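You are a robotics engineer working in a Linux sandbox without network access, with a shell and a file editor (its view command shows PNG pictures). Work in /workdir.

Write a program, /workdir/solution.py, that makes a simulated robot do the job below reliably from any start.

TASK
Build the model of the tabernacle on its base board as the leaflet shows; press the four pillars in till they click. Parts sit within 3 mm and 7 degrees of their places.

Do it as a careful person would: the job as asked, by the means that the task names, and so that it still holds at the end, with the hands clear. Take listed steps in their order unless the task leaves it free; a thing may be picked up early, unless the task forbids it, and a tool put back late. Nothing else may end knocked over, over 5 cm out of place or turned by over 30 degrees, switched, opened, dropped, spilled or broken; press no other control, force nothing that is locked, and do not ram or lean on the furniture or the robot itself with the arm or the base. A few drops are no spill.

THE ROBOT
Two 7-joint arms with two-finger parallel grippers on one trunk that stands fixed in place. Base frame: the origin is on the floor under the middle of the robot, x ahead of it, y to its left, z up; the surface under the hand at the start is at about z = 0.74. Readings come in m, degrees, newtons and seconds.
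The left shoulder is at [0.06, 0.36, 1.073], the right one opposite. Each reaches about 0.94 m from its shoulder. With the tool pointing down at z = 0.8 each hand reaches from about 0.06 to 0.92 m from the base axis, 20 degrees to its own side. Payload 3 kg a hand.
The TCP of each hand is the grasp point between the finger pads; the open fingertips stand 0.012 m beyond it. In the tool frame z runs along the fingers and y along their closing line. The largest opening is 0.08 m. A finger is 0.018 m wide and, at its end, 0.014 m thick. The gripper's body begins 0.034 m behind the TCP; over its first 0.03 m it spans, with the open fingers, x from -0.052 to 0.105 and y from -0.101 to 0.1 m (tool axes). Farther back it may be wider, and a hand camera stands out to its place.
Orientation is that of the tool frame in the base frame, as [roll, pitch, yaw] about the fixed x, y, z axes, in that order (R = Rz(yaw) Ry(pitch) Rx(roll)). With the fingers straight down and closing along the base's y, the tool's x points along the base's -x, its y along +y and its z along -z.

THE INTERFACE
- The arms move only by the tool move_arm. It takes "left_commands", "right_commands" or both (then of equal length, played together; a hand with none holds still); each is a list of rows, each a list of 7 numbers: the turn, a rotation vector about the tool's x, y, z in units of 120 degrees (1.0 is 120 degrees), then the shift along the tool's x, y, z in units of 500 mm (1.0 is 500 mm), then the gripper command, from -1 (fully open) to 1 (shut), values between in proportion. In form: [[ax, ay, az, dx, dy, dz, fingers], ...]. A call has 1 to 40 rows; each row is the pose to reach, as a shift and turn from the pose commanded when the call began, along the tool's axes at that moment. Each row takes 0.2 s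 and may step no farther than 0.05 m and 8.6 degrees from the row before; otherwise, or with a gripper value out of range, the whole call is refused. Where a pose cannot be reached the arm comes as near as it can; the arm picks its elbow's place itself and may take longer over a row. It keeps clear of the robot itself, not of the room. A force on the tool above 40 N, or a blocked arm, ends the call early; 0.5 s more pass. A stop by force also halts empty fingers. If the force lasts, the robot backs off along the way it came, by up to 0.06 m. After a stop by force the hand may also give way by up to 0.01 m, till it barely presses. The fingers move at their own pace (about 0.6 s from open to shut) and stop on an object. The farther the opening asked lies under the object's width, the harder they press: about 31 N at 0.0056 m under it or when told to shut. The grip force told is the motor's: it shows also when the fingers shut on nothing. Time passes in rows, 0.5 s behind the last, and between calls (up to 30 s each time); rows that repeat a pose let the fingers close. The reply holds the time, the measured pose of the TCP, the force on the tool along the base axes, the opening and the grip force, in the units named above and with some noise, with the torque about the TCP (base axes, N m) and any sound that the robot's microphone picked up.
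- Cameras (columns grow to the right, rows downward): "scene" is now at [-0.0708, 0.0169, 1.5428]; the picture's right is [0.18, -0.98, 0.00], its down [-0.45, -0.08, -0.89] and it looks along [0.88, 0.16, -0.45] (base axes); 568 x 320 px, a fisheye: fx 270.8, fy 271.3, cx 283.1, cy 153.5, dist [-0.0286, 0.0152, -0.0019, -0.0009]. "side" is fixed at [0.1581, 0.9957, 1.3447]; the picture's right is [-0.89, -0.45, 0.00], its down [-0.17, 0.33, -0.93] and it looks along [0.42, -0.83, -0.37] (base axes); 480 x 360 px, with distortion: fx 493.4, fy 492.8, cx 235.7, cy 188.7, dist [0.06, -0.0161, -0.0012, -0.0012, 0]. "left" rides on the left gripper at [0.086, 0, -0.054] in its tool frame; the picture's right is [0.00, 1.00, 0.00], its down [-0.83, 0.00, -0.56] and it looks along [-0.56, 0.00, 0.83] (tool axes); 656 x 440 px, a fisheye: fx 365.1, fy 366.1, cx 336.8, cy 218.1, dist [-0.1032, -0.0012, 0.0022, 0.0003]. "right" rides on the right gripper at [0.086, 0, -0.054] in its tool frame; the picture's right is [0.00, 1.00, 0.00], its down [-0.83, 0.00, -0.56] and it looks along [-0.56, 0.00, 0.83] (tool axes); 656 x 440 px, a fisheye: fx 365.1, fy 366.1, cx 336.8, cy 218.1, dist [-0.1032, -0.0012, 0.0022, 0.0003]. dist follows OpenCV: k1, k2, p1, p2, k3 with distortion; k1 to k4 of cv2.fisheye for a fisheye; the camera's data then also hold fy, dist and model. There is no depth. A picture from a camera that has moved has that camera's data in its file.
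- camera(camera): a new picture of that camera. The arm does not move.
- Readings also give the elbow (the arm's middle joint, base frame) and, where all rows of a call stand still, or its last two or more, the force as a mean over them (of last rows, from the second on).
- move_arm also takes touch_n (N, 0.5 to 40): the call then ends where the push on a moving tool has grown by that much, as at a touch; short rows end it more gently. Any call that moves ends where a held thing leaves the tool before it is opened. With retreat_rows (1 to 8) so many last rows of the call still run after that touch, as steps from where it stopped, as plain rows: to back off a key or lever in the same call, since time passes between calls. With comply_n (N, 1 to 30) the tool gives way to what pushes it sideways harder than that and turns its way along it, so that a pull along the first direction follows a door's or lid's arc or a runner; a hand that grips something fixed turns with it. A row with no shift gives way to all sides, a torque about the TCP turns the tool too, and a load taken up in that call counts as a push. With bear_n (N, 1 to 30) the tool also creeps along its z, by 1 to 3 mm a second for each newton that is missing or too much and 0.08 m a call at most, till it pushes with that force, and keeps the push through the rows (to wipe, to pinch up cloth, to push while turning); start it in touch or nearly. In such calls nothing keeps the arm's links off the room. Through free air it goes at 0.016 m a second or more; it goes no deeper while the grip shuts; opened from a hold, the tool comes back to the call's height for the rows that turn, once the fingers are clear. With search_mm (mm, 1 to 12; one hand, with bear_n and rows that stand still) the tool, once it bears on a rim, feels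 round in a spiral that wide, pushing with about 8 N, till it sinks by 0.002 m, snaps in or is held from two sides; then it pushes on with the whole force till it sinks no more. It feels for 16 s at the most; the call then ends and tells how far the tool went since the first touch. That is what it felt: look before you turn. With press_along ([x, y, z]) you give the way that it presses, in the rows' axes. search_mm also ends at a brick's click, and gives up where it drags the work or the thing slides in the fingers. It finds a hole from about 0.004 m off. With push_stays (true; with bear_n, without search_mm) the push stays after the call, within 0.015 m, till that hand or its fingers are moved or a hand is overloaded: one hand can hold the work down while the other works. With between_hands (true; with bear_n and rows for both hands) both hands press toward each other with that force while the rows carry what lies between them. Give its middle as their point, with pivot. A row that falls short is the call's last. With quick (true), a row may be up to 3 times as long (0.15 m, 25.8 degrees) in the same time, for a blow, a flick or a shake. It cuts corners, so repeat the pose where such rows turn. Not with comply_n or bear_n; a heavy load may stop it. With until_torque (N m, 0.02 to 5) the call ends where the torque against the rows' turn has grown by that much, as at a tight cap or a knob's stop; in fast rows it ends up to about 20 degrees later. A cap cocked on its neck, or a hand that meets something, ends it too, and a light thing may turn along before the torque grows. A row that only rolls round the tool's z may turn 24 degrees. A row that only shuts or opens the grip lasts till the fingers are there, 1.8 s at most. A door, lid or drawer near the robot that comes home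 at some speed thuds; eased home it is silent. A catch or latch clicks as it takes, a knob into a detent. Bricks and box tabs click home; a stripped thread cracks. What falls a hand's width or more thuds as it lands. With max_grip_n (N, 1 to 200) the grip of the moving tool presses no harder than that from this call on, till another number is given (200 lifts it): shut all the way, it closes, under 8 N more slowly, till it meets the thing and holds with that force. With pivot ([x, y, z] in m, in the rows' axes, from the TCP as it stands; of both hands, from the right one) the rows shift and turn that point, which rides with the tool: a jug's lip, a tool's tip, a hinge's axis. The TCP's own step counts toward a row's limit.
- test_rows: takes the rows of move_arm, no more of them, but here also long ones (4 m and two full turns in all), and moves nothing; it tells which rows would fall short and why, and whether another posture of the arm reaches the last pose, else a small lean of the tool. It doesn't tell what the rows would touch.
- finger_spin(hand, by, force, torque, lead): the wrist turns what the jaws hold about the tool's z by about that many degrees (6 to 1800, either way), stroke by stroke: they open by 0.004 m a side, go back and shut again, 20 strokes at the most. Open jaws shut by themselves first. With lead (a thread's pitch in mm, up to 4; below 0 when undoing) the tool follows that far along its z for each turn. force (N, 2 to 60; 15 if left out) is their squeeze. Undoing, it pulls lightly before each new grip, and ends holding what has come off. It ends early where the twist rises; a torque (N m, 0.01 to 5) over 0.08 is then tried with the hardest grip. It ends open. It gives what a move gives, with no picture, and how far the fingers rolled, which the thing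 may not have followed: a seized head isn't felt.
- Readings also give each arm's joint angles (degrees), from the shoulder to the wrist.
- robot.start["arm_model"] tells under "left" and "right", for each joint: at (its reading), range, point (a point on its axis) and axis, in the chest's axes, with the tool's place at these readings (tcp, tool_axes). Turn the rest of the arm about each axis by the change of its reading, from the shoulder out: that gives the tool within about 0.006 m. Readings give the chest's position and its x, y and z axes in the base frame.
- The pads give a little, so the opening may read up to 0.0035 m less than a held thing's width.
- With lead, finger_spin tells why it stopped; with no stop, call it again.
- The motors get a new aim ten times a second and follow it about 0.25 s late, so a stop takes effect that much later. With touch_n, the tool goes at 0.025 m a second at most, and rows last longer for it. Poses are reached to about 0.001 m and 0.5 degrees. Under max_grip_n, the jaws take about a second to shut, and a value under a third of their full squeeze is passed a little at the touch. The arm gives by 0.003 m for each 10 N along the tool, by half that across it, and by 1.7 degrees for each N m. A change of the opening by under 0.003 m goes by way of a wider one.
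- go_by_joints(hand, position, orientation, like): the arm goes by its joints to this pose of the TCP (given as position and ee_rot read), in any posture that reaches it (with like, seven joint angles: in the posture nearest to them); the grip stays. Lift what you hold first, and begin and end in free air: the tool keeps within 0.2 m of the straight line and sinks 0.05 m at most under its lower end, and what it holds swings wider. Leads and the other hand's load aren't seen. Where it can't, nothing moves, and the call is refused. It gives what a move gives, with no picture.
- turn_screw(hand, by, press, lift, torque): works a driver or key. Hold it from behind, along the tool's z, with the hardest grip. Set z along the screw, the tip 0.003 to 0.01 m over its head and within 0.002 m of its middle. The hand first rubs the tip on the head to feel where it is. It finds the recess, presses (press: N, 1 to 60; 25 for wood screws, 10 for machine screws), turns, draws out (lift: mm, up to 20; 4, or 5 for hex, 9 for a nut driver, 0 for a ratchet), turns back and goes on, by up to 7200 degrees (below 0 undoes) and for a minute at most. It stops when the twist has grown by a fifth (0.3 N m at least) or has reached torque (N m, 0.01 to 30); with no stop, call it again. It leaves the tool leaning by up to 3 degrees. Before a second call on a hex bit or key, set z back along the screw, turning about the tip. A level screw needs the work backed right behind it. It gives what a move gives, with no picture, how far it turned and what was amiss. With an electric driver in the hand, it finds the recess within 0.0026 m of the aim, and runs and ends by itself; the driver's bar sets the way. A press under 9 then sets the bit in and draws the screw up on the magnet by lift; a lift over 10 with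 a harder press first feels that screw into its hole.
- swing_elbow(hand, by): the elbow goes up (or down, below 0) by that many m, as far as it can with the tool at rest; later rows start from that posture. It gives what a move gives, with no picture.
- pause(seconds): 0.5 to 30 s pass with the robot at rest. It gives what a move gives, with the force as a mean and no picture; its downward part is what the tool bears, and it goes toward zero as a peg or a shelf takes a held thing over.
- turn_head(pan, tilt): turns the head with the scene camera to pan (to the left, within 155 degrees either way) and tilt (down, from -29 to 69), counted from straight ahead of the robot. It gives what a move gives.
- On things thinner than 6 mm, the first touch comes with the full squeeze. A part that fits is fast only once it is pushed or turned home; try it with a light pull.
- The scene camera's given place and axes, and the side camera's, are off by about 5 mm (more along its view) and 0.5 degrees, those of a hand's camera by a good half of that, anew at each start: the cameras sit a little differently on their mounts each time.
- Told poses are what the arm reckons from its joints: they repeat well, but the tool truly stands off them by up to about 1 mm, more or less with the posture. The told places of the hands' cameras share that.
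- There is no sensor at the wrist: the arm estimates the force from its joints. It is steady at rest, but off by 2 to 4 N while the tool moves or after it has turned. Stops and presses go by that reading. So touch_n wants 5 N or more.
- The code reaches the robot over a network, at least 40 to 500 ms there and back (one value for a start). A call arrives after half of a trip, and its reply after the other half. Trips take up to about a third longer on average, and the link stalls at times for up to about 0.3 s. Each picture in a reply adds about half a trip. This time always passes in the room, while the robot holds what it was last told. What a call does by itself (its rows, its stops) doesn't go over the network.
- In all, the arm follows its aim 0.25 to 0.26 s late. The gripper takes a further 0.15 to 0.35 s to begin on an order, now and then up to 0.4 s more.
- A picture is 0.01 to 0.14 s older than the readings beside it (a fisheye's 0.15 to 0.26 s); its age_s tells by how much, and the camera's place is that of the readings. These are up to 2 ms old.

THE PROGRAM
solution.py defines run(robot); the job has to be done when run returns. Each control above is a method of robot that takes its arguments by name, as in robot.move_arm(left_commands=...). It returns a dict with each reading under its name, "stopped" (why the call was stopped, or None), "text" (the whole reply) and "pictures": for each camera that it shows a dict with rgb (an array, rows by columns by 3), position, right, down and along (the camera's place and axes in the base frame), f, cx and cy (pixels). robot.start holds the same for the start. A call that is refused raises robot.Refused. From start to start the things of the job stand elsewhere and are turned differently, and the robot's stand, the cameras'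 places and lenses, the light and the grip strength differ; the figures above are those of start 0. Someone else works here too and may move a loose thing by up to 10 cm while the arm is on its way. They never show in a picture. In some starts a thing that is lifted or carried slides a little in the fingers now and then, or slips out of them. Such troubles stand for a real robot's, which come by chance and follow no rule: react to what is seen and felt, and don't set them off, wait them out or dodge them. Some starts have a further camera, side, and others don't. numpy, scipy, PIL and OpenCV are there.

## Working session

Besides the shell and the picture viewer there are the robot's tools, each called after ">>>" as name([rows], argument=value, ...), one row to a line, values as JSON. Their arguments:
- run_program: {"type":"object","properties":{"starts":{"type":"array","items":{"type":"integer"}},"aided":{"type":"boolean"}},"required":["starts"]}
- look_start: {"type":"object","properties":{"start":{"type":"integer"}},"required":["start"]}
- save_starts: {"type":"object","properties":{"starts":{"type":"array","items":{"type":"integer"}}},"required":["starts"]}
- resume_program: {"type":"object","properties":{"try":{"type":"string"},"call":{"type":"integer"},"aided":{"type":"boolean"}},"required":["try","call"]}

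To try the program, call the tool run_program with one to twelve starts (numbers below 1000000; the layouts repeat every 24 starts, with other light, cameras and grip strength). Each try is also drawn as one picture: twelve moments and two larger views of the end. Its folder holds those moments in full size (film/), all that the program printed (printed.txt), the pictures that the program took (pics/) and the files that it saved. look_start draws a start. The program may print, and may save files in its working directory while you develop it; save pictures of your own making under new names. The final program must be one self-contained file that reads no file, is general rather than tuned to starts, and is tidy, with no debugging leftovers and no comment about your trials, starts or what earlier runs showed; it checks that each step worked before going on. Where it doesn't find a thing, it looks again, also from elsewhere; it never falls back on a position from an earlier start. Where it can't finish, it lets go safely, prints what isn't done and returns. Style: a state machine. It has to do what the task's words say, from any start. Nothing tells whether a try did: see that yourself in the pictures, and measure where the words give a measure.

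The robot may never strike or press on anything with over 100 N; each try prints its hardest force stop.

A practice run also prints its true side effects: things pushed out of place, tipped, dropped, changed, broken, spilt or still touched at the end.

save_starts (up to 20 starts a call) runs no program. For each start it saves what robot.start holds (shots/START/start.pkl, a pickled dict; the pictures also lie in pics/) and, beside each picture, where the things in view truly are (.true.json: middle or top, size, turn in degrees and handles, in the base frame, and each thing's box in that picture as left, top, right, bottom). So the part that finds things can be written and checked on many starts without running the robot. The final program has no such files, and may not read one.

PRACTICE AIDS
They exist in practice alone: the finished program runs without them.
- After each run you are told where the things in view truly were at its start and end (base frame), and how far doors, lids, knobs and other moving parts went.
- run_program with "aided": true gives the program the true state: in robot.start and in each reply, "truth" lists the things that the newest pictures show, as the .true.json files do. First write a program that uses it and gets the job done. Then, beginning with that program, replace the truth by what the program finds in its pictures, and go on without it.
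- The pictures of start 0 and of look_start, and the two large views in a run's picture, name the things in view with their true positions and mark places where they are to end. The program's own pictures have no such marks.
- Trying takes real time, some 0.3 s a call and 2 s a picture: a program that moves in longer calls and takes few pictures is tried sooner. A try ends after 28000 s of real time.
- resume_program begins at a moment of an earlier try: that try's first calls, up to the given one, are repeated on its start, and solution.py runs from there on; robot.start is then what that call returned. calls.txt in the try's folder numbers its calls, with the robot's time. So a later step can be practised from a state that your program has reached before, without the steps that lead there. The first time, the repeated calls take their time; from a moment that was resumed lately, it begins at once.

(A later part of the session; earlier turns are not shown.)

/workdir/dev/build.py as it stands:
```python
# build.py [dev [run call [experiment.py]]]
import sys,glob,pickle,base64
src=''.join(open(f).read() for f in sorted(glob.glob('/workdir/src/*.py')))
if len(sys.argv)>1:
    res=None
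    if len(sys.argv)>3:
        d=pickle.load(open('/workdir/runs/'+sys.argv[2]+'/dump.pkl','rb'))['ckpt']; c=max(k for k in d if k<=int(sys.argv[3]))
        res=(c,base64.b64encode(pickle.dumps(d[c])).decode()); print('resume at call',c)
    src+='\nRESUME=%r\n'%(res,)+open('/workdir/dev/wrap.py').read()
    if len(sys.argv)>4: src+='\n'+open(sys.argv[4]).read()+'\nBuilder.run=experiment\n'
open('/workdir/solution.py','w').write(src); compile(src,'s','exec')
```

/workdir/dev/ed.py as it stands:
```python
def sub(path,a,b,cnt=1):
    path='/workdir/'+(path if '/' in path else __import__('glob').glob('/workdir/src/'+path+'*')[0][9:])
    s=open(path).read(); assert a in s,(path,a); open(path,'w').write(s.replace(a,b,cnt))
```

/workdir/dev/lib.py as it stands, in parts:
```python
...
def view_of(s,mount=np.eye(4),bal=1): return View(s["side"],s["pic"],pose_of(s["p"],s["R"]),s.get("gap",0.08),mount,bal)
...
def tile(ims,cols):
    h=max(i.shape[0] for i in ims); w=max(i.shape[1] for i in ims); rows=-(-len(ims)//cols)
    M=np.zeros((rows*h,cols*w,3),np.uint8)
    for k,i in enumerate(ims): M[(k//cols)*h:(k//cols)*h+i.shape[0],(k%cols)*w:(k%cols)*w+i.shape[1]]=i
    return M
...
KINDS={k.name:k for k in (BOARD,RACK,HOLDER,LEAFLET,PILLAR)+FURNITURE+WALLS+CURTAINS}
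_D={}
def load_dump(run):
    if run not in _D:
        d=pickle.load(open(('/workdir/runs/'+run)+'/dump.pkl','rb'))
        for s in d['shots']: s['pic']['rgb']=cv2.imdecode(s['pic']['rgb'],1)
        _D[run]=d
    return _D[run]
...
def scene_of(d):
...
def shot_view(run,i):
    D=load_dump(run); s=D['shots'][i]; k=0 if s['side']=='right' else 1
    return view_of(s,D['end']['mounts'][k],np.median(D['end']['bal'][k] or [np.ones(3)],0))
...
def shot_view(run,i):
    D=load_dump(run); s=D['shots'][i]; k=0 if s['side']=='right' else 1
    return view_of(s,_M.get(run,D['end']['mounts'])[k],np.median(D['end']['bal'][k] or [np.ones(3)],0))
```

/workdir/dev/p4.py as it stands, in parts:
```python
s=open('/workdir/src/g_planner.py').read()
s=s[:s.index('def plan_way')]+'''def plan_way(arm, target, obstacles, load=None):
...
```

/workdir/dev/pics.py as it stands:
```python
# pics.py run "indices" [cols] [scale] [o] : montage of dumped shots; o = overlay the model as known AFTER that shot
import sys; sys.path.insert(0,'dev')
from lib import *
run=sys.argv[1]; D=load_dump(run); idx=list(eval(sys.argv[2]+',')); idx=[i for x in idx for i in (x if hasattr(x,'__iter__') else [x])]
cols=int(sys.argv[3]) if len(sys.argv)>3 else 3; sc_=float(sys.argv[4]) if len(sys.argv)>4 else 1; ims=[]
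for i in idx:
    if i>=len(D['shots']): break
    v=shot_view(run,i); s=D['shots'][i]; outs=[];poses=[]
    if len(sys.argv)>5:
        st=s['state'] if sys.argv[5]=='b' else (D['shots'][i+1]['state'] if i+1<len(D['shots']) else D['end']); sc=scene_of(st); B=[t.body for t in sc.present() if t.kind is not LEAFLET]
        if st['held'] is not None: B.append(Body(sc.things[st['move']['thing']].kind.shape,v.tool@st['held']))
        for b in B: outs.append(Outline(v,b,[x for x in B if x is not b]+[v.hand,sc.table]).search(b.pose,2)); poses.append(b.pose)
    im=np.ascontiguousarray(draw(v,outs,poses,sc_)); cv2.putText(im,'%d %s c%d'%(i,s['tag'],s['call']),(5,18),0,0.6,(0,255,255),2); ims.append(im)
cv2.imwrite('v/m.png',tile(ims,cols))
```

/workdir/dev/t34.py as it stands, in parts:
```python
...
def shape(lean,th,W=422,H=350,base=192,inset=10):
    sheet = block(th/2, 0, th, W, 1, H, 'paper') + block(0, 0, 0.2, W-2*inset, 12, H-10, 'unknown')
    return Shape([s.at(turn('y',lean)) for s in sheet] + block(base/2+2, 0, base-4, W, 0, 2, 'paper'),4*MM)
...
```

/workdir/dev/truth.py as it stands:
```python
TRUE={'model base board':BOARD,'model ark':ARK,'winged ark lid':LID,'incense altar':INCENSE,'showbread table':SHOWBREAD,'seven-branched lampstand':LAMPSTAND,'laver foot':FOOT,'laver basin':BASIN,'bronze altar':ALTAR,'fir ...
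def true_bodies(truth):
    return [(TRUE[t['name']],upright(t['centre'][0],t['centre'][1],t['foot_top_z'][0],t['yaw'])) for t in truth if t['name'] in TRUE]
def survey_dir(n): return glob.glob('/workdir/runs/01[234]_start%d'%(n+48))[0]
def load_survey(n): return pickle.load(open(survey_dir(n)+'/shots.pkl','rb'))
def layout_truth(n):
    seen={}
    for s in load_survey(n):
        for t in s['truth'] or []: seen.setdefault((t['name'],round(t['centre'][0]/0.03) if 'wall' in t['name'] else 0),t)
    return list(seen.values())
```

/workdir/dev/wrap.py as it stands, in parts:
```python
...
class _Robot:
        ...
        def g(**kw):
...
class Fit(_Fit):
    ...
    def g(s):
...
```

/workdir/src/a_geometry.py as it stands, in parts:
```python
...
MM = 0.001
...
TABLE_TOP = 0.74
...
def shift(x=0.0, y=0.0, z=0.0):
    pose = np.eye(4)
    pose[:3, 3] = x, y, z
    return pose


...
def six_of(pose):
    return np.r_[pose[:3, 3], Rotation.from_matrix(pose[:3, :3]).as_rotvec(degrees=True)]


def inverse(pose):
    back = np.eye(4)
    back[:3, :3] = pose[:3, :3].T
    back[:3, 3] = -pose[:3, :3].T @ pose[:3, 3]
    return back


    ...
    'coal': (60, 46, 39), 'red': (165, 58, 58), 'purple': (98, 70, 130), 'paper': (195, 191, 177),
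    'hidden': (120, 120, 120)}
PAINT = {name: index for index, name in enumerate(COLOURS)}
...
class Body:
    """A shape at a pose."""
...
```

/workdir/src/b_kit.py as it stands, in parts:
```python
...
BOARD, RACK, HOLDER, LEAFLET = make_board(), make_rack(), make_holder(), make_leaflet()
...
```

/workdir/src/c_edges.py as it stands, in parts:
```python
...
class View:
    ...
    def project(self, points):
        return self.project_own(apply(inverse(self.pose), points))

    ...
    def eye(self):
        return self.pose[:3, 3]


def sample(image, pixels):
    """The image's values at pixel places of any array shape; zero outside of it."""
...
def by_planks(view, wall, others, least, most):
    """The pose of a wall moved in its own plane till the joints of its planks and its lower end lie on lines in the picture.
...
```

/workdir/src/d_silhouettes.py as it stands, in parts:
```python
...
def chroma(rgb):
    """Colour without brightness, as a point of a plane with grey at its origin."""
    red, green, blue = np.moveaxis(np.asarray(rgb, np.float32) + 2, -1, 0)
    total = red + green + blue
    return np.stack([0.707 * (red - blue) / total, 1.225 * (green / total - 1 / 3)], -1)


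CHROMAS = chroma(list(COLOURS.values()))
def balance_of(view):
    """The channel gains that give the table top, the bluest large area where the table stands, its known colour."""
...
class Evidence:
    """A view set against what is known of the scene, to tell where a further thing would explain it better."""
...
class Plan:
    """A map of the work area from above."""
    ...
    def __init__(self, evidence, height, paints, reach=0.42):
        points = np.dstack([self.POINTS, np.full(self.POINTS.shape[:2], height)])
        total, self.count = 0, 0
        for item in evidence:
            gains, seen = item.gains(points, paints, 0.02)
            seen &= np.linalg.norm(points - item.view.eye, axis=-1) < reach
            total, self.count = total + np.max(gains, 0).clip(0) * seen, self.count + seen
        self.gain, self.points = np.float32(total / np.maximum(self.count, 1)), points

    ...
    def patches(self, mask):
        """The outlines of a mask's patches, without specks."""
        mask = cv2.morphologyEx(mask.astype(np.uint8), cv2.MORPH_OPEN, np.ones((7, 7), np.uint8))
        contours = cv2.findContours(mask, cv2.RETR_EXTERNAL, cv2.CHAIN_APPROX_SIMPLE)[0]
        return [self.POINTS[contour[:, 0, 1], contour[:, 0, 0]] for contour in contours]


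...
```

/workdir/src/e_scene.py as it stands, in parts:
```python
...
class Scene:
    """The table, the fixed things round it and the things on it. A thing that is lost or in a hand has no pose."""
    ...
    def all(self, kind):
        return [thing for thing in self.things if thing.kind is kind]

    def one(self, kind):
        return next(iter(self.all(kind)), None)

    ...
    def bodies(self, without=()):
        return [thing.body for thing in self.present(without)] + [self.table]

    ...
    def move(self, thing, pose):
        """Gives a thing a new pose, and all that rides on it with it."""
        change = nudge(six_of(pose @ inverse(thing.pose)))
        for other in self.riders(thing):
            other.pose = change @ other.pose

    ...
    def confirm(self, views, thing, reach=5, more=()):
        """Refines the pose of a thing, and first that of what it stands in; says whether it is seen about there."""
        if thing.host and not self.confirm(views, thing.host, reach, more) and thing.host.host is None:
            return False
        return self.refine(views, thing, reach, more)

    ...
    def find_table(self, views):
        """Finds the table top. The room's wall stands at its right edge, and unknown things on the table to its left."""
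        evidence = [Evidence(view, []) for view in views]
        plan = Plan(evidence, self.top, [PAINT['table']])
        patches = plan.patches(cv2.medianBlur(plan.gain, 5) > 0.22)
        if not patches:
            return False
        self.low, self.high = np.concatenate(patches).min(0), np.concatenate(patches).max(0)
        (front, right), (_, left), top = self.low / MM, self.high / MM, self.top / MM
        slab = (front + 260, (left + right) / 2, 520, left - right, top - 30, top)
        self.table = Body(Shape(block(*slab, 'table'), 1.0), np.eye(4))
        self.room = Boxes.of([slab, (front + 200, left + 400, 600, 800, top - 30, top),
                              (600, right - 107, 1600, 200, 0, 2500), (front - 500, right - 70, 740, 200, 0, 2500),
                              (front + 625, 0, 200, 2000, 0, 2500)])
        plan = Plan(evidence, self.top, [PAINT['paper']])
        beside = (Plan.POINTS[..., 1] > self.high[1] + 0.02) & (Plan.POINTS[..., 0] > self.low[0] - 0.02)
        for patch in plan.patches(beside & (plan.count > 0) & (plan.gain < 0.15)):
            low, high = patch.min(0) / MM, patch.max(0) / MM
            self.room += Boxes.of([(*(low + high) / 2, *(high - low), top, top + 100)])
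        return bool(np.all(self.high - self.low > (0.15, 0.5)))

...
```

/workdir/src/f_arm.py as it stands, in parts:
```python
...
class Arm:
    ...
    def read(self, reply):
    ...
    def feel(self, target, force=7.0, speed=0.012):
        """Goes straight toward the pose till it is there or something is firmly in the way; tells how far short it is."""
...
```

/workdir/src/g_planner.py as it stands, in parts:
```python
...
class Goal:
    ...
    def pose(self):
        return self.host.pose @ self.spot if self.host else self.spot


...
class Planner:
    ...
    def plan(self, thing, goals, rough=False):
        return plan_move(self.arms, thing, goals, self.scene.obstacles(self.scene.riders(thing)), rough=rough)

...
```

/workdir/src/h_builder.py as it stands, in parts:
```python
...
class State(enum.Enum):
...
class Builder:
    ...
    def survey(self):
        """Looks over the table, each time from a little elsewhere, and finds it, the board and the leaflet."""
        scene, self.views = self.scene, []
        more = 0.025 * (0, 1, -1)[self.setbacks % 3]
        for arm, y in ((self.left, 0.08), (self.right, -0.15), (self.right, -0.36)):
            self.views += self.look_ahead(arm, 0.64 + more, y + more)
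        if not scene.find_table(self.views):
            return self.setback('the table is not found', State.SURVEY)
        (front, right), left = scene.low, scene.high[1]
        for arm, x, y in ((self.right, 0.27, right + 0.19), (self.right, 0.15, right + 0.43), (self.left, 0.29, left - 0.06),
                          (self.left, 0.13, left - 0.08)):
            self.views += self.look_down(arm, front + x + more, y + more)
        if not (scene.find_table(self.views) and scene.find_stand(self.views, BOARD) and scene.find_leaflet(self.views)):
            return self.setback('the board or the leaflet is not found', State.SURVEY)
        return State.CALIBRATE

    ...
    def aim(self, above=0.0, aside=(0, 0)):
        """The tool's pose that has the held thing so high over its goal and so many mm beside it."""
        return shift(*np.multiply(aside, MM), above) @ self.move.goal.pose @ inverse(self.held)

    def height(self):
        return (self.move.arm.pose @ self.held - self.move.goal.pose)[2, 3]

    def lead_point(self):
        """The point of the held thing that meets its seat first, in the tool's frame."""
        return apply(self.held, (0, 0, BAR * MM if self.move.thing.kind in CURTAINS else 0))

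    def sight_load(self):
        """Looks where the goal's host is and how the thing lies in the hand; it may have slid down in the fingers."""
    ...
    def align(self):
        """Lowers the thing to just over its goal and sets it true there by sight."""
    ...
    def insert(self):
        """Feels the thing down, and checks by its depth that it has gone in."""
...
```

View /workdir/v/m.png

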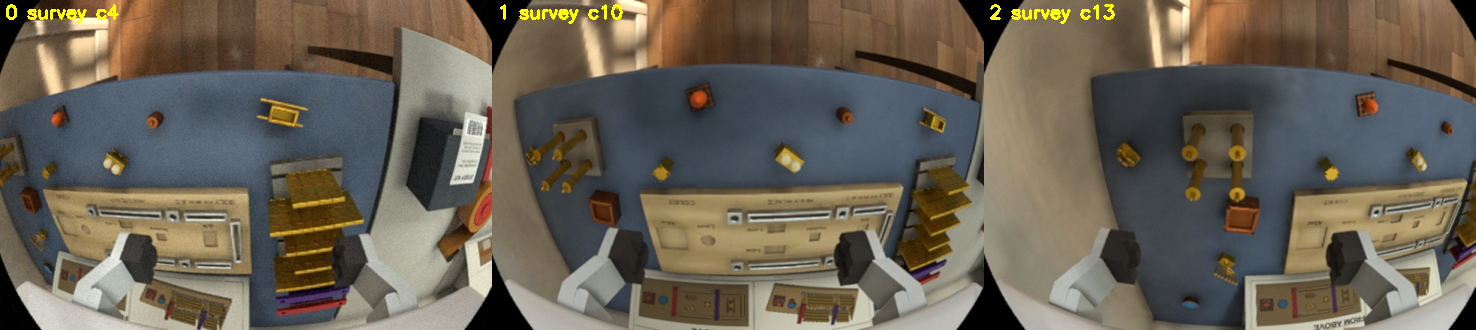

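```bash
cd /workdir; export OMP_NUM_THREADS=1 OPENBLAS_NUM_THREADS=1; cat > dev/t36.py <<'EOF'
import sys; sys.path.insert(0,'dev')
from lib import *
run='028_start102'; D=load_dump(run)
V=[view_of(s,np.eye(4),np.median(s['state']['bal'][s['side']=='left'] or D['end']['bal'][s['side']=='left'],0)) for s in D['shots'][:3]]
ev=[Evidence(v,[]) for v in V]
ims=[]
for E in ([ev[1]],[ev[2]],ev):
    p=Plan(E,TABLE_TOP,[PAINT['table']]); g=np.clip(p.gain/0.6*255,0,255).astype(np.uint8); g=cv2.cvtColor(g,8); g[p.count==0]=(80,0,0); g[(p.gain>0.22)&(p.gain<0.27)]=(0,0,255)
    ims.append(g[::-1,::-1][90:])
cv2.imwrite('v/m.png',cv2.resize(tile(ims,3),None,fx=1.2,fy=1.2))
for y in (-0.1,-0.3,-0.4,-0.45,-0.5,-0.53,-0.56):
    print(y,[ (sample(cv2.blur(v.rgb,(5,5)),v.project(np.array([[0.55,y,0.74]])))[0].round(),chroma(sample(cv2.blur(v.rgb,(5,5)),v.project(np.array([[0.55,y,0.74]]))))[0]) for v in V[1:]])
print(CHROMAS[PAINT['table']])
EOF
python3 dev/t36.py
```

```text
-0.1 [(array([57., 66., 76.], dtype=float32), array([-0.065, -0.001], dtype=float32)), (array([ 75.,  87., 100.], dtype=float32), array([-0.066, -0.   ], dtype=float32))]
-0.3 [(array([50., 57., 64.], dtype=float32), array([-0.058, -0.   ], dtype=float32)), (array([70., 77., 83.], dtype=float32), array([-0.041,  0.002], dtype=float32))]
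-0.4 [(array([49., 53., 56.], dtype=float32), array([-0.03 ,  0.001], dtype=float32)), (array([42., 44., 47.], dtype=float32), array([-0.026,  0.   ], dtype=float32))]
-0.45 [(array([55., 58., 62.], dtype=float32), array([-0.03 , -0.002], dtype=float32)), (array([45., 49., 52.], dtype=float32), array([-0.029, -0.   ], dtype=float32))]
-0.5 [(array([52., 56., 60.], dtype=float32), array([-0.032,  0.001], dtype=float32)), (array([44., 47., 51.], dtype=float32), array([-0.033,  0.001], dtype=float32))]
-0.53 [(array([44., 46., 49.], dtype=float32), array([-0.025, -0.   ], dtype=float32)), (array([38., 40., 42.], dtype=float32), array([-0.025, -0.001], dtype=float32))]
-0.56 [(array([99., 87., 70.], dtype=float32), array([0.08 , 0.009], dtype=float32)), (array([103.,  91.,  72.], dtype=float32), array([0.082, 0.009], dtype=float32))]
[-0.067 -0.001]
```

View /workdir/v/m.png

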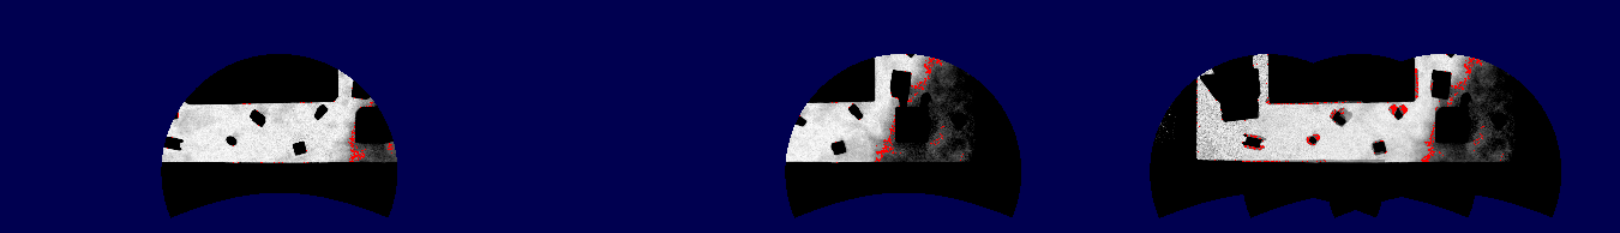

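```bash
cd /workdir; export OMP_NUM_THREADS=1 OPENBLAS_NUM_THREADS=1; cat > dev/e14.py <<'EOF'
import sys; sys.path.insert(0,'dev')
from ed import *
sub('a',"""    'hidden': (120, 120, 120)}""","""    'warm table': (85, 92, 99), 'hidden': (120, 120, 120)}""")
EOF
python3 dev/e14.py; cat > dev/t37.py <<'EOF'
import sys; sys.path.insert(0,'dev')
from lib import *
import lib
ims=[]
for run in sorted(os.path.basename(r) for r in glob.glob('runs/02[348]_*'))[int(sys.argv[1])::2]:
    D=load_dump(run); S=D['shots'][:3]; bal={'left':[],'right':[]}; V=[]
    for s in S:
        g=balance_of(view_of(s)); bal[s['side']]+=[] if g is None else [g]; V.append(view_of(s,np.eye(4),np.median(bal[s['side']] or [np.ones(3)],0)))
    ev=[Evidence(v,[]) for v in V]; out=run[4:]
    for paints in (['table'],['table','warm table']):
        p=Plan(ev,TABLE_TOP,[PAINT[k] for k in paints]); P=p.patches(cv2.medianBlur(p.gain,5)>0.22); A=np.concatenate(P)
        out+=' | %s %.0f w%.0f n%d'%((A.min(0)*1e3).round(),A.max(0)[1]*1e3,np.ptp(A[:,1])*1e3,len(P))
    print(out,flush=True); lib._D.clear()
    g=np.clip(p.gain/0.6*255,0,255).astype(np.uint8); ims.append(cv2.cvtColor(g,8)[::-1,::-1][130:,20:])
cv2.imwrite('v/m%s.png'%sys.argv[1],tile(ims,4))
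EOF
python3 dev/t37.py 0 & python3 dev/t37.py 1; wait
```

```text
start72 | [ 527. -542.] 268 w810 n1 | [ 527. -542.] 268 w810 n1
start73 | [ 527. -590.] 217 w807 n2 | [ 527. -590.] 352 w942 n3
start74 | [ 569. -635.] 163 w798 n3 | [ 569. -638.] 280 w918 n3
start75 | [ 575. -539.] 265 w804 n2 | [ 575. -542.] 265 w807 n2
start79 | [ 527. -638.] 160 w798 n3 | [ 527. -638.] 295 w933 n4
start77 | [ 527. -647.] 163 w810 n2 | [ 527. -647.] 292 w939 n3
start81 | [ 527. -587.] 217 w804 n1 | [ 524. -587.] 352 w939 n2
start80 | [ 527. -593.] 217 w810 n1 | [ 524. -596.] 349 w945 n2
start82 | [ 527. -593.] 211 w804 n2 | [ 524. -596.] 346 w942 n3
start83 | [ 527. -542.] 265 w807 n1 | [ 527. -542.] 265 w807 n1
start85 | [ 524. -587.] 217 w804 n3 | [ 524. -587.] 355 w942 n4
start84 | [ 527. -539.] 259 w798 n1 | [ 527. -539.] 358 w897 n3
start87 | [ 524. -590.] 211 w801 n2 | [ 524. -590.] 331 w921 n4
start86 | [ 527. -587.] 214 w801 n1 | [ 527. -587.] 214 w801 n1
start90 | [ 527. -587.] 214 w801 n4 | [ 524. -590.] 352 w942 n5
start89 | [ 527. -584.] 220 w804 n1 | [ 527. -587.] 340 w927 n2
start93 | [ 530. -584.] 217 w801 n2 | [ 527. -584.] 352 w936 n3
start92 | [ 527. -593.] 214 w807 n3 | [ 527. -593.] 217 w810 n4
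start95 | [ 575. -590.] 208 w798 n2 | [ 572. -590.] 211 w801 n2
start94 | [ 527. -584.] 214 w798 n2 | [ 527. -584.] 349 w933 n2
start102 | [ 527. -431.] 256 w687 n1 | [ 524. -539.] 256 w795 n1
start107 | [ 524. -539.] 265 w804 n1 | [ 524. -539.] 265 w804 n1
start109 | [ 530. -593.] 217 w810 n2 | [ 527. -593.] 217 w810 n3
start110 | [ 524. -521.] 214 w735 n3 | [ 524. -584.] 217 w801 n1
start111 | [ 530. -590.] 217 w807 n1 | [ 527. -590.] 352 w942 n2
start112 | [ 527. -590.] 220 w810 n1 | [ 527. -590.] 220 w810 n1
start113 | [ 527. -590.] 211 w801 n1 | [ 524. -590.] 346 w936 n2
start115 | [ 527. -587.] 214 w801 n2 | [ 524. -590.] 340 w930 n3
start116 | [ 524. -590.] 211 w801 n3 | [ 524. -593.] 214 w807 n3
start117 | [ 527. -587.] 220 w807 n2 | [ 527. -590.] 346 w936 n3
```

```bash
cd /workdir; export OMP_NUM_THREADS=1 OPENBLAS_NUM_THREADS=1; cat > dev/e15.py <<'EOF'
import sys; sys.path.insert(0,'dev')
from ed import *
sub('e','''        plan = Plan(evidence, self.top, [PAINT['table']])
        patches = plan.patches(cv2.medianBlur(plan.gain, 5) > 0.22)
        if not patches:
            return False
        self.low, self.high = np.concatenate(patches).min(0), np.concatenate(patches).max(0)
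''','''        plans = [Plan(evidence, self.top, [PAINT[paint] for paint in paints]) for paints in (['table'], ['table', 'warm table'])]
        blue, bluish = (plan.patches(cv2.medianBlur(plan.gain, 5) > 0.22) for plan in plans)
        if not blue:
            return False
        outline = np.concatenate(blue + [max(bluish, key=lambda patch: cv2.contourArea(np.float32(patch)))])
        self.low, self.high = outline.min(0), outline.max(0)
''')
sub('d',"        total, self.count = 0, 0\n","        total = self.count = np.zeros(points.shape[:2])\n")
sub('h',"""        scene, self.views = self.scene, []
""","""        self.scene = self.planner.scene = scene = Scene()
        self.views = []
""")
sub('e',"return bool(np.all(self.high - self.low > (0.15, 0.5)))","return bool(np.all(self.high - self.low > (0.15, 0.7)))")
EOF
python3 dev/e15.py; python3 dev/lg.py 028_start115 840 1000 f | cut -c1-420 | head -40
```

```text
INSERT 842 feel -> [0.8 0.8 9.7] F [-0.4 -0.4 0.6] gap 4.4; |p141 B r2 q0.72 [-0.2 -0.2 -0.1] [0.1 0 0] n260; planks x 0.0 z 0.0 tilt 0.0 share 0.90;
ALIGN 851 |p142 B r2 q0.70 [0.1 0.1 0] [0 0 0] n233; planks x 0.0 z 0.0 tilt 0.0 share 0.90;
INSERT 854 feel -> [0.8 -0.7 9.7] F [0.8 2.1 0.3] gap 4.4; |p143 B r2 q0.74 [0.1 0.1 0.1] [0 0 0] n237; planks x 0.2 z 0.0 tilt 0.0 share 0.70;
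ALIGN 861 |p144 B r2 q0.72 [-0.3 0 0] [0 0 0] n228; planks x -0.9 z 0.0 tilt 0.5 share 0.80;
INSERT 864 feel -> [0.5 0.8 8.7] F [-0.6 0.7 -0.8] gap 4.4; |p145 B r2 q0.68 [0.2 0 0.1] [0 0 0.1] n231; planks x 0.0 z 0.0 tilt 0.0 share 0.80;
ALIGN 875 |p146 B r2 q0.72 [0 0.1 -0.1] [0 0 0] n240; planks x 0.2 z 0.2 tilt 0.0 share 0.80;
INSERT 878 feel -> [-0.4 0.9 9.5] F [0.6 0.2 0.3] gap 4.4; |p147 B r2 q0.70 [0 -0.2 0] [0 0 0] n239; planks x 0.0 z 0.0 tilt 0.0 share 0.80;
ALIGN 885 |p148 B r2 q0.73 [0 0.1 0.1] [0 0 0] n284; planks x 0.0 z 0.0 tilt 0.0 share 0.80;
INSERT 888 feel -> [0.3 1.1 9.1] F [-0.2 0.2 -0.8] gap 4.4; |p149 B r2 q0.68 [0.1 -0.1 -0.1] [0 -0.1 0] n235; planks x 0.0 z 0.0 tilt 0.0 share 0.80;
ALIGN 895 |p150 B r2 q0.74 [-0.1 0 0.2] [0 0 0] n227; planks x 0.2 z 0.0 tilt 0.0 share 0.80;
INSERT 898 feel -> [0.6 -1.6 10.4] F [0.7 0.2 0.2] gap 4.4; |p151 B r2 q0.71 [0.3 -0.2 -0.4] [0 0 0] n240; planks x -0.2 z 0.0 tilt 0.0 share 0.80;
ALIGN 905 |p152 B r2 q0.75 [-0.1 0.2 0.2] [0 0 0] n293; planks x -0.2 z 0.0 tilt 0.0 share 0.90;
INSERT 908 feel -> [1.5 0.3 10.1] F [-1.1 1. -0.8] gap 4.4; |p153 B r2 q0.73 [-0.2 0 0] [0 0 0] n233; planks x 0.0 z 0.0 tilt 0.0 share 0.80;
ALIGN 915 |p154 B r2 q0.71 [0.1 -0.1 0.3] [0 0 0] n238; planks x 0.0 z 0.0 tilt 0.0 share 0.80;
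INSERT 918 feel -> [-0.3 1. 8.8] F [0.4 2.6 0.4] gap 4.4; |p155 B r2 q0.74 [0 0.1 -0.3] [0 0 0] n232; planks x 0.2 z 0.0 tilt 0.0 share 0.80;
ALIGN 928 |p156 B r2 q0.69 [-0.1 0 0] [0 0 0] n239; planks x 0.0 z 0.0 tilt 0.0 share 0.80;
INSERT 931 feel -> [0.6 1.9 8.4] F [1.3 -0.6 -0.1] gap 4.4; |p157 B r2 q0.75 [-0.2 0.2 -0.1] [0 0 0] n283; planks x 0.0 z 0.0 tilt 0.0 share 0.90;
ALIGN 937 |p158 B r2 q0.72 [0.1 -0.2 0.3] [0 0 0.1] n250; planks x -0.2 z 0.0 tilt 0.0 share 0.90;
INSERT 940 feel -> [0 -2. 10.1] F [-0.3 -1.1 1.8] gap 4.4; |p159 B r2 q0.76 [0.1 0.3 -0.2] [0 0 0] n294; planks x 0.2 z -0.0 tilt 0.0 share 0.90; SETBACK a move ended early: the long wall does not go in;
RECOVER 948
CARRY 948 |p160 B r2 q0.79 [-0.4 -0.1 0] [0 0 0] n212; planks x 0.0 z 0.0 tilt 0.0 share 0.91;
ALIGN 952 feel -> [0.3 -0.3 12.7] F [1. -1. -1.4] gap 4.4; |p161 B r2 q0.71 [0.3 -0.1 0] [0 0 0] n231; planks x 0.0 z 0.0 tilt 0.0 share 0.90;
INSERT 956 feel -> [0.4 0.4 10.1] F [-1.2 4.5 1.6] gap 4.4; |p162 B r2 q0.71 [0.1 0.1 0.1] [0 0 0] n249; planks x 0.0 z 0.0 tilt 0.0 share 0.90;
ALIGN 962 |p163 B r2 q0.71 [0.1 -0.2 0] [0 0 0] n251; planks x 0.0 z 0.0 tilt 0.0 share 0.90;
INSERT 965 feel -> [0.5 0.3 9.7] F [0.9 0.8 0.5] gap 4.4; |p164 B r2 q0.67 [-0.3 -0.2 -0.3] [0 0 0] n252; planks x 0.0 z 0.0 tilt 0.0 share 0.90;
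ALIGN 972 |p165 B r2 q0.73 [0.2 0.2 0.2] [0 0 0] n288; planks x -0.2 z 0.0 tilt 0.0 share 0.90;
INSERT 975 feel -> [0.9 0.1 10] F [-1.6 0.9 -0.9] gap 4.4; |p166 B r2 q0.70 [-0.2 -0.1 -0.1] [0 0 0] n257; planks x 0.0 z 0.0 tilt 0.0 share 0.90;
ALIGN 983 |p167 B r2 q0.73 [0.1 0.1 -0.1] [0 0 0] n257; planks x 0.0 z 0.0 tilt 0.0 share 0.90;
INSERT 986 feel -> [-0.2 0.5 9.8] F [1.3 1. 0.6] gap 4.4; |p168 B r2 q0.73 [0.1 0 0] [0 0 0] n228; planks x 0.2 z 0.0 tilt 0.0 share 0.90;
ALIGN 994 |p169 B r2 q0.71 [0.1 -0.1 0.3] [0 0 0] n231; planks x 0.0 z 0.0 tilt 0.0 share 0.90;
INSERT 997 feel -> [-0.3 2. 1.6] F [-0.5 0.1 0.7] gap 4.4; |p170 B r2 q0.70 [0 0 0] [0 0 0] n220; planks x -0.4 z -0.2 tilt 0.0 share 0.80;
```

```bash
cd /workdir; python3 dev/lg.py 028_start115 800 841 f | cut -c1-520 | tail -5; python3 dev/lg.py 028_start110 750 800 f | cut -c1-520 | tail -7; python3 dev/pics.py 028_start115 "138,139,141,169" 2 1.1
```

```text
CHOOSE 821 => left long wall seat cost 1.3 slant 5 open 5/19 at [678.9 133.8 746.1] to [668.8 -151. 760.5] (0s);
APPROACH 821 |p137 panel rack r5 q0.89 [-0.4 0 -0.3] [0.1 -0.1 -0.1] n474; long wall r2 q0.65 [0.5 0.1 0] [0.1 0 0.1] n132; long wall r2 q0.14 [0.2 -0.5 -0.1] [0.3 0 0.7] n135; long wall r2 q0.10 [0.2 0 0.1] [-0.4 0 0] n156; purple veil r2 q0.78 [0 -0.1 -0.1] [0.1 0 0] n112; purple veil r2 q0.11 [0 -0.2 0] [1.4 0 -0.2] n97; purple veil r2 q0.09 [0 0 0] [0 0 -0.1] n105;
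GRASP 825 |p138 panel rack r2 q0.88 [0.1 0.1 0.3] [0 0 0] n499; long wall r2 q0.68 [-0.2 0 -0.1] [0 0 0] n132; shut 4.4 for 4.5;
CARRY 832 |p139 B r2 q0.78 [-0.3 0.1 -0.2] [0 0 0] n218; planks x 0.8 z 0.0 tilt 0.0 share 0.82;
ALIGN 838 feel -> [0.8 0.1 13.3] F [0.8 -1.1 -0.8] gap 4.4; |p140 B r2 q0.70 [0.4 0.2 0.1] [0.1 -0.1 0] n233; planks x 0.2 z 0.2 tilt 0.0 share 0.70;
GRASP 766 |p127 panel rack r2 q0.90 [0.1 0.2 0.1] [0 0 0] n496; long wall r2 q0.77 [-0.6 0 0] [0 0 -0.2] n121; shut 4.3 for 4.5;
CARRY 772 |p128 B r2 q0.83 [-0.1 -0.6 -0.2] [0 0 0] n215; planks x 1.0 z -0.5 tilt 0.0 share 0.91;
ALIGN 778 feel -> [0.3 -0.6 13.8] F [1.8 -0.6 0.2] gap 4.7; |p129 B r2 q0.80 [-0.2 0.4 0.1] [0.1 0 0] n274; planks x 0.4 z 0.2 tilt 0.0 share 1.00;
INSERT 782 feel -> [0.2 1. 8.] F [0.6 0.4 -1.1] gap 4.7; |p130 B r2 q0.80 [0 0.5 -0.2] [0.1 0 0.1] n289; planks x 0.0 z 0.3 tilt 0.0 share 0.80;
ALIGN 789 |p131 B r2 q0.69 [0.2 -0.2 0.1] [0.1 0 0] n241; planks x 0.2 z 0.0 tilt 0.0 share 0.80;
INSERT 792 feel -> [0.5 -0.7 9.6] F [-0.4 -0.3 -0.9] gap 4.7; |p132 B r2 q0.74 [-0.1 0 -0.2] [0 0 0] n223; planks x 0.2 z 0.2 tilt 0.0 share 0.70;
ALIGN 799 |p133 B r2 q0.75 [-0.1 -0.2 0.1] [0.1 0 -0.1] n234; planks x 0.0 z 0.0 tilt 0.0 share 0.80;
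```

View /workdir/v/m.png

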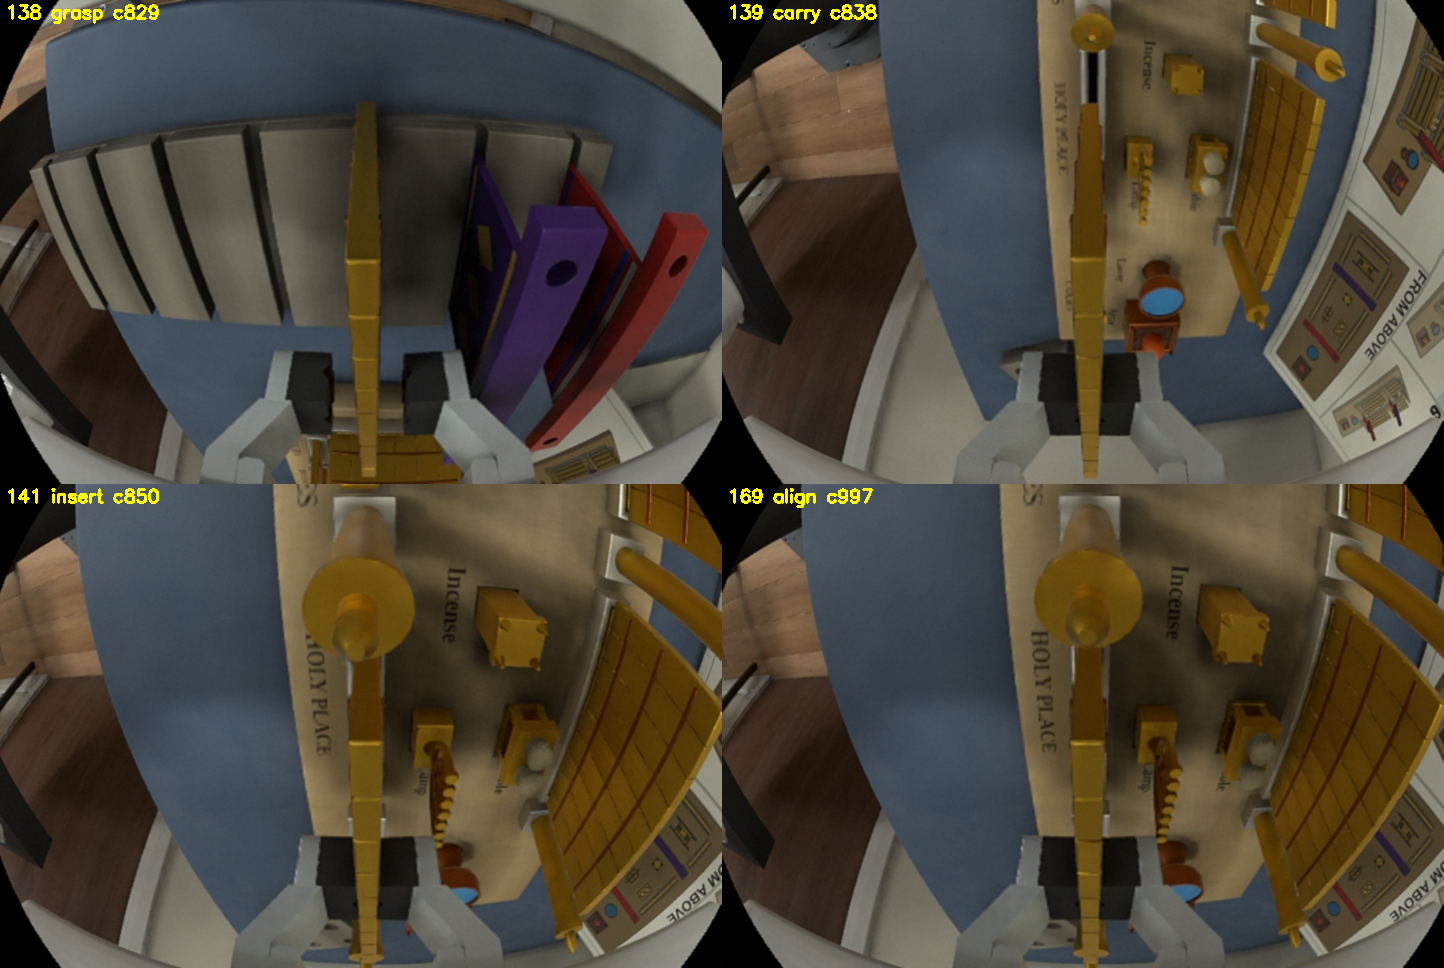

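```bash
cd /workdir; export OMP_NUM_THREADS=1 OPENBLAS_NUM_THREADS=1; sed -n 215,232p src/c_edges.py; cat > dev/t38.py <<'EOF'
import sys; sys.path.insert(0,'dev')
from lib import *
import lib
np.set_printoptions(precision=1)
for run in sorted(os.path.basename(r) for r in glob.glob('runs/028_*'))[1:][int(sys.argv[1])::2]:
    D=load_dump(run); S=D['shots']; out=run[9:]; n=0
    for i,s in enumerate(S[:-1]):
        st=s['state']
        if s['tag']=='carry': n=0
        if s['tag']!='insert': continue
        n+=1
        if S[i+1]['tag']!='check': continue
        kind=KINDS[st['things'][st['move']['thing']][0]]; v=shot_view(run,i); sc=scene_of(st)
        B0=sc.one(BOARD).pose; sc.confirm([v],sc.one(BOARD),2.5,[Body(kind.shape,v.tool@st['held'])]); G=sc.one(BOARD).pose@inverse(B0)@st['move']['goal']
        P,q=by_planks(v,Body(kind.shape,v.tool@st['held']),sc.bodies(),-4,18)
        N=v.tool@inverse(st['move']['grip']); sg=np.sign(G[:3,0]@v.tool[:3,0])
        e=six_of(inverse(G)@P); c=six_of(inverse(N)@P)
        out+=' | %s%s n%d al%+.1f ac%+.1f yaw%+.1f pl%+.1f'%(s['side'][0],kind.name[0].upper(),n,sg*e[0]*1e3,sg*e[1]*1e3,e[5],sg*c[0]*1e3)
    print(out,flush=True); lib._D.clear()
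EOF
python3 dev/t38.py 0 & python3 dev/t38.py 1; wait
```

```text
    sights = apply(wall.pose, (corner + np.outer((-3, 0, 3), (1, 0, 0))) * MM) - view.eye
    if near * eye[0] > half + 5 and np.all(cast(view.eye, unit(sights), others)[0] > np.linalg.norm(sights, axis=1)):
        marks, weights = marks + [corner], weights + [4.0]
    x, _, z = np.transpose(marks)
    along, drop, tilt = (a.reshape(-1, 1) for a in np.meshgrid(*(np.arange(*r) for r in (
        (-6, 6.1, 0.2), (least, most + 0.1, 0.25), (-4, 4.1, 0.5)))))
    points = np.stack([x + along + np.radians(tilt) * (z - top), 0 * x * drop, z - drop - np.radians(tilt) * x], -1)
    seen = np.log(np.clip(sample(lines, view.project(apply(wall.pose, points * MM))) / plain, 1, 12))
    odd = 0.6 * np.log(1 + (along / 1.2) ** 2 + (drop / 0.6) ** 2) + 0.8 * np.log(1 + (tilt / 0.6) ** 2)
    best = np.argmax(seen @ weights - odd[:, 0])
    change = spot_on(along[best, 0], 0, top - drop[best, 0]) @ turn('y', tilt[best, 0]) @ spot_on(0, 0, -top)
    return wall.pose @ change, np.mean(seen[best] > 0.5)


def pad_edges(view, picture, reach):
    """Where the picture shows the open fingers' dark pads meet their light backs, and the directions across those edges."""
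    pixels, along, outward = (view.project(apply(view.tool, PAD_EDGES + offset * MM)) for offset in (0, PAD_ALONG, PAD_OUTWARD))
    across = unit(along - pixels) @ np.array([[0.0, 1.0], [-1.0, 0.0]])
109 | rS n1 al-0.6 ac+0.6 yaw+0.1 pl-0.8 | rL n1 al+0.1 ac+0.5 yaw+0.4 pl+0.2 | lE n1 al-0.0 ac+0.6 yaw-0.2 pl-0.5 | lS n1 al+0.5 ac+0.1 yaw+0.1 pl+0.1 | lL n5 al+0.5 ac-0.5 yaw+0.0 pl+1.9
107 | lS n1 al-0.6 ac-0.2 yaw+0.1 pl-0.2 | rL n1 al+0.2 ac+0.5 yaw+0.0 pl-0.4 | lE n1 al-0.7 ac+0.2 yaw-0.2 pl-0.2 | lS n1 al+0.6 ac-0.3 yaw-0.2 pl+0.4 | lL n3 al+0.0 ac-0.5 yaw-0.1 pl-0.2
111 | rS n1 al-0.8 ac+0.5 yaw-0.3 pl-0.2 | rL n1 al+0.3 ac+0.7 yaw-0.0 pl-0.2 | rE n2 al+0.9 ac-0.4 yaw-0.0 pl+0.8 | lS n1 al+0.1 ac-0.2 yaw+0.2 pl+0.2 | lL n1 al-0.3 ac-0.1 yaw+0.3 pl+0.2
110 | rS n1 al-1.0 ac+0.4 yaw-0.1 pl-0.9 | rL n1 al+0.1 ac+0.2 yaw+0.1 pl+0.2 | lE n1 al+1.2 ac+0.0 yaw+0.1 pl-1.4 | lS n2 al+0.8 ac-0.3 yaw-0.2 pl+1.2 | lL n4 al+1.4 ac+0.5 yaw-0.2 pl+0.1
113 | lS n4 al+1.4 ac+0.4 yaw+0.3 pl-0.9 | rL n1 al-0.2 ac+0.4 yaw+0.1 pl-0.4 | lE n1 al+0.8 ac-0.0 yaw-0.1 pl-0.7 | lS n5 al+0.9 ac-0.6 yaw-0.0 pl+0.8 | lL n1 al+0.2 ac+0.0 yaw+0.2 pl+1.0
112 | rS n1 al+0.1 ac+0.4 yaw+0.0 pl+0.6 | rL n1 al+0.7 ac+0.6 yaw+0.2 pl+0.4 | rE n1 al-0.6 ac-0.2 yaw-0.2 pl-0.4 | lS n1 al+0.9 ac-0.1 yaw-0.0 pl+0.6 | rL n1 al+0.9 ac+0.6 yaw+0.0 pl+1.2
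116 | rS n1 al+0.2 ac+0.2 yaw+0.0 pl+0.2 | rL n1 al+0.3 ac+0.6 yaw+0.1 pl-0.4 | lE n1 al-0.7 ac-0.0 yaw-0.2 pl-0.3 | lS n1 al+0.9 ac-0.4 yaw-0.2 pl+0.6 | lL n2 al+0.0 ac+0.1 yaw+0.0 pl+0.4
115 | rS n1 al-1.1 ac+0.7 yaw+0.3 pl-1.3 | rL n1 al+0.1 ac+0.3 yaw-0.3 pl-0.4 | rE n1 al+0.4 ac-0.7 yaw+0.1 pl-0.6 | lS n1 al-0.1 ac-0.2 yaw-0.1 pl+0.2 | lL n5 al+1.6 ac+0.2 yaw-0.0 pl+0.1
117 | rS n1 al+0.1 ac+0.5 yaw+0.2 pl-0.0 | rL n1 al+0.2 ac+0.7 yaw+0.1 pl-0.6 | lE n1 al+1.1 ac-0.5 yaw-0.0 pl-0.4 | lS n1 al-0.3 ac-0.6 yaw-0.3 pl+0.0 | lL n1 al-0.3 ac-0.0 yaw+0.0 pl+0.4
```

```bash
cd /workdir; cat > dev/x13.py <<'EOF'
def experiment(b):
    st=State.CHOOSE
    while st is not State.INSERT: st=getattr(b,st.value)()
    arm=b.move.arm; depth=b.move.goal.depth
    for aside in ((0,0),(0.8,-1),(-1.2,0),(1.2,2),(0,5),(-1.5,4)):
        arm.move(b.aim(depth+2.5*MM,aside),0.03,b.lead_point())
        arm.feel(shift(z=-4*MM-b.height())@arm.pose); h0=b.height(); B0=b.move.goal.pose; H0=b.held; t0=_T[0]
        rep=arm.robot.move_arm(**{arm.side+'_commands':[[0,0,0,0,0,0,1]]*3},bear_n=6,search_mm=4); arm.read(rep)
        b.sight_load()
        print(aside,'h %.1f ->'%(h0*1e3),(arm.pose@b.held-b.move.goal.pose)[:3,3]*1e3,'board',(b.move.goal.pose-B0)[:2,3]*1e3,'slip',six_of(inverse(H0)@b.held)*[1e3,1e3,1e3,1,1,1],'%.0fs'%(_T[0]-t0),rep['stopped'],[l for l in rep['text'].splitlines() if 'search' in l or 'heard' in l or 'felt' in l][:2])
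        arm.move(shift(z=depth+3*MM-b.height())@arm.pose,0.02); b.align()
EOF
python3 dev/build.py dev 028_start115 821 dev/x13.py
```

```text
resume at call 821
```

>>> resume_program(try="028_start115", call=821)

```text
start 115: the program ran to its end; ended at 1397 s after 98 calls; force stops 0; side effects: tb long1 is still touched; picture: runs/029_start115/film.png
truly, at the start (base frame, m): model base board middle [0.756, -0.161, 0.755], turned -88.0 degrees; model ark middle [0.572, -0.246, 0.752], turned 92.0 degrees; winged ark lid middle [0.578, -0.366, 0.753], turned -163.0 degrees; incense altar middle [0.633, -0.105, 0.757], turned -39.0 degrees; showbread table middle [0.618, -0.059, 0.756], turned 57.0 degrees; seven-branched lampstand middle [0.813, -0.406, 0.764], turned 13.0 degrees; laver foot middle [0.861, 0.121, 0.753], turned 79.0 degrees; laver basin middle [0.772, -0.469, 0.749], turned 179.0 degrees; bronze altar middle [0.916, -0.474, 0.757], turned 36.0 degrees; fire grate middle [0.588, -0.552, 0.754], turned -3.0 degrees; end wall panel middle [0.655, 0.13, 0.783], turned -83.0 degrees; short wall panel middle [0.586, 0.122, 0.783], turned -83.0 degrees; short wall panel middle [0.69, 0.135, 0.783], turned -83.0 degrees; long wall panel middle [0.62, 0.126, 0.783], turned -83.0 degrees; long wall panel middle [0.724, 0.139, 0.783], turned -83.0 degrees; purple veil panel middle [0.759, 0.143, 0.78], turned -83.0 degrees
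truly, at the end (base frame, m): model base board middle [0.715, -0.161, 0.755], turned -88.0 degrees; model ark middle [0.71, -0.036, 0.767], turned 92.0 degrees; winged ark lid middle [0.711, -0.036, 0.786], turned -88.0 degrees; incense altar middle [0.713, -0.11, 0.772], turned -88.0 degrees; showbread table middle [0.735, -0.164, 0.771], turned 92.0 degrees; seven-branched lampstand middle [0.695, -0.166, 0.779], turned 92.0 degrees; laver foot middle [0.719, -0.258, 0.768], turned 66.0 degrees; laver basin middle [0.719, -0.258, 0.784], turned -161.0 degrees; bronze altar middle [0.721, -0.31, 0.772], turned 2.0 degrees; fire grate middle [0.721, -0.31, 0.792], turned 2.0 degrees; end wall panel middle [0.709, 0.003, 0.798], turned -178.0 degrees; short wall panel middle [0.664, -0.037, 0.798], turned -88.0 degrees; short wall panel middle [0.756, -0.033, 0.798], turned -88.0 degrees; long wall panel middle [0.76, -0.148, 0.798], turned -88.0 degrees; long wall panel middle [0.668, -0.155, 0.812], turned -88.0 degrees; purple veil panel middle [0.713, 0.138, 0.78], turned -83.0 degrees
(0, 0) h 8.7 -> [0.1 1.6 1.5] board [ 0.2 -0. ] slip [ 0. -0.  0.  0. -0.  0.] 4s stopped in row 3 (left hand): it sank and bears again, or is held from two sides; the commanded pose is now the measured one []
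(0.8, -1) h 9.8 -> [ 3.  -5.3  6.4] board [-0.2  0.1] slip [-5.1 -0.   0.4  0.   4.  -0. ] 18s None []
(-1.2, 0) h 8.3 -> [-0.2  1.4  1.2] board [ 0.  -0.6] slip [ 0.   0.   0.3  0.   0.  -0. ] 4s stopped in row 3 (left hand): it sank and bears again, or is held from two sides; the commanded pose is now the measured one []
(1.2, 2) h 1.7 -> [1.3 0.6 0.9] board [-0.3 -0.2] slip [-0.8 -0.  -0.  -0.   0.  -0. ] 18s None []
(0, 5) h 10.2 -> [ 0.2 -0.5  0.8] board [ 0.  -0.4] slip [-0.2 -0.   0.  -0.   0.  -0. ] 8s stopped in row 3 (left hand): it sank and bears again, or is held from two sides; the commanded pose is now the measured one []
(-1.5, 4) h 9.3 -> [-1.9  9.1  4. ] board [-0.3 -0.1] slip [ 6.7  0.  -1.7  0.  -0.5 -0. ] 18s None ['heard: pop']
calls 919 sim 1397 s real 229 s open seats 3
```

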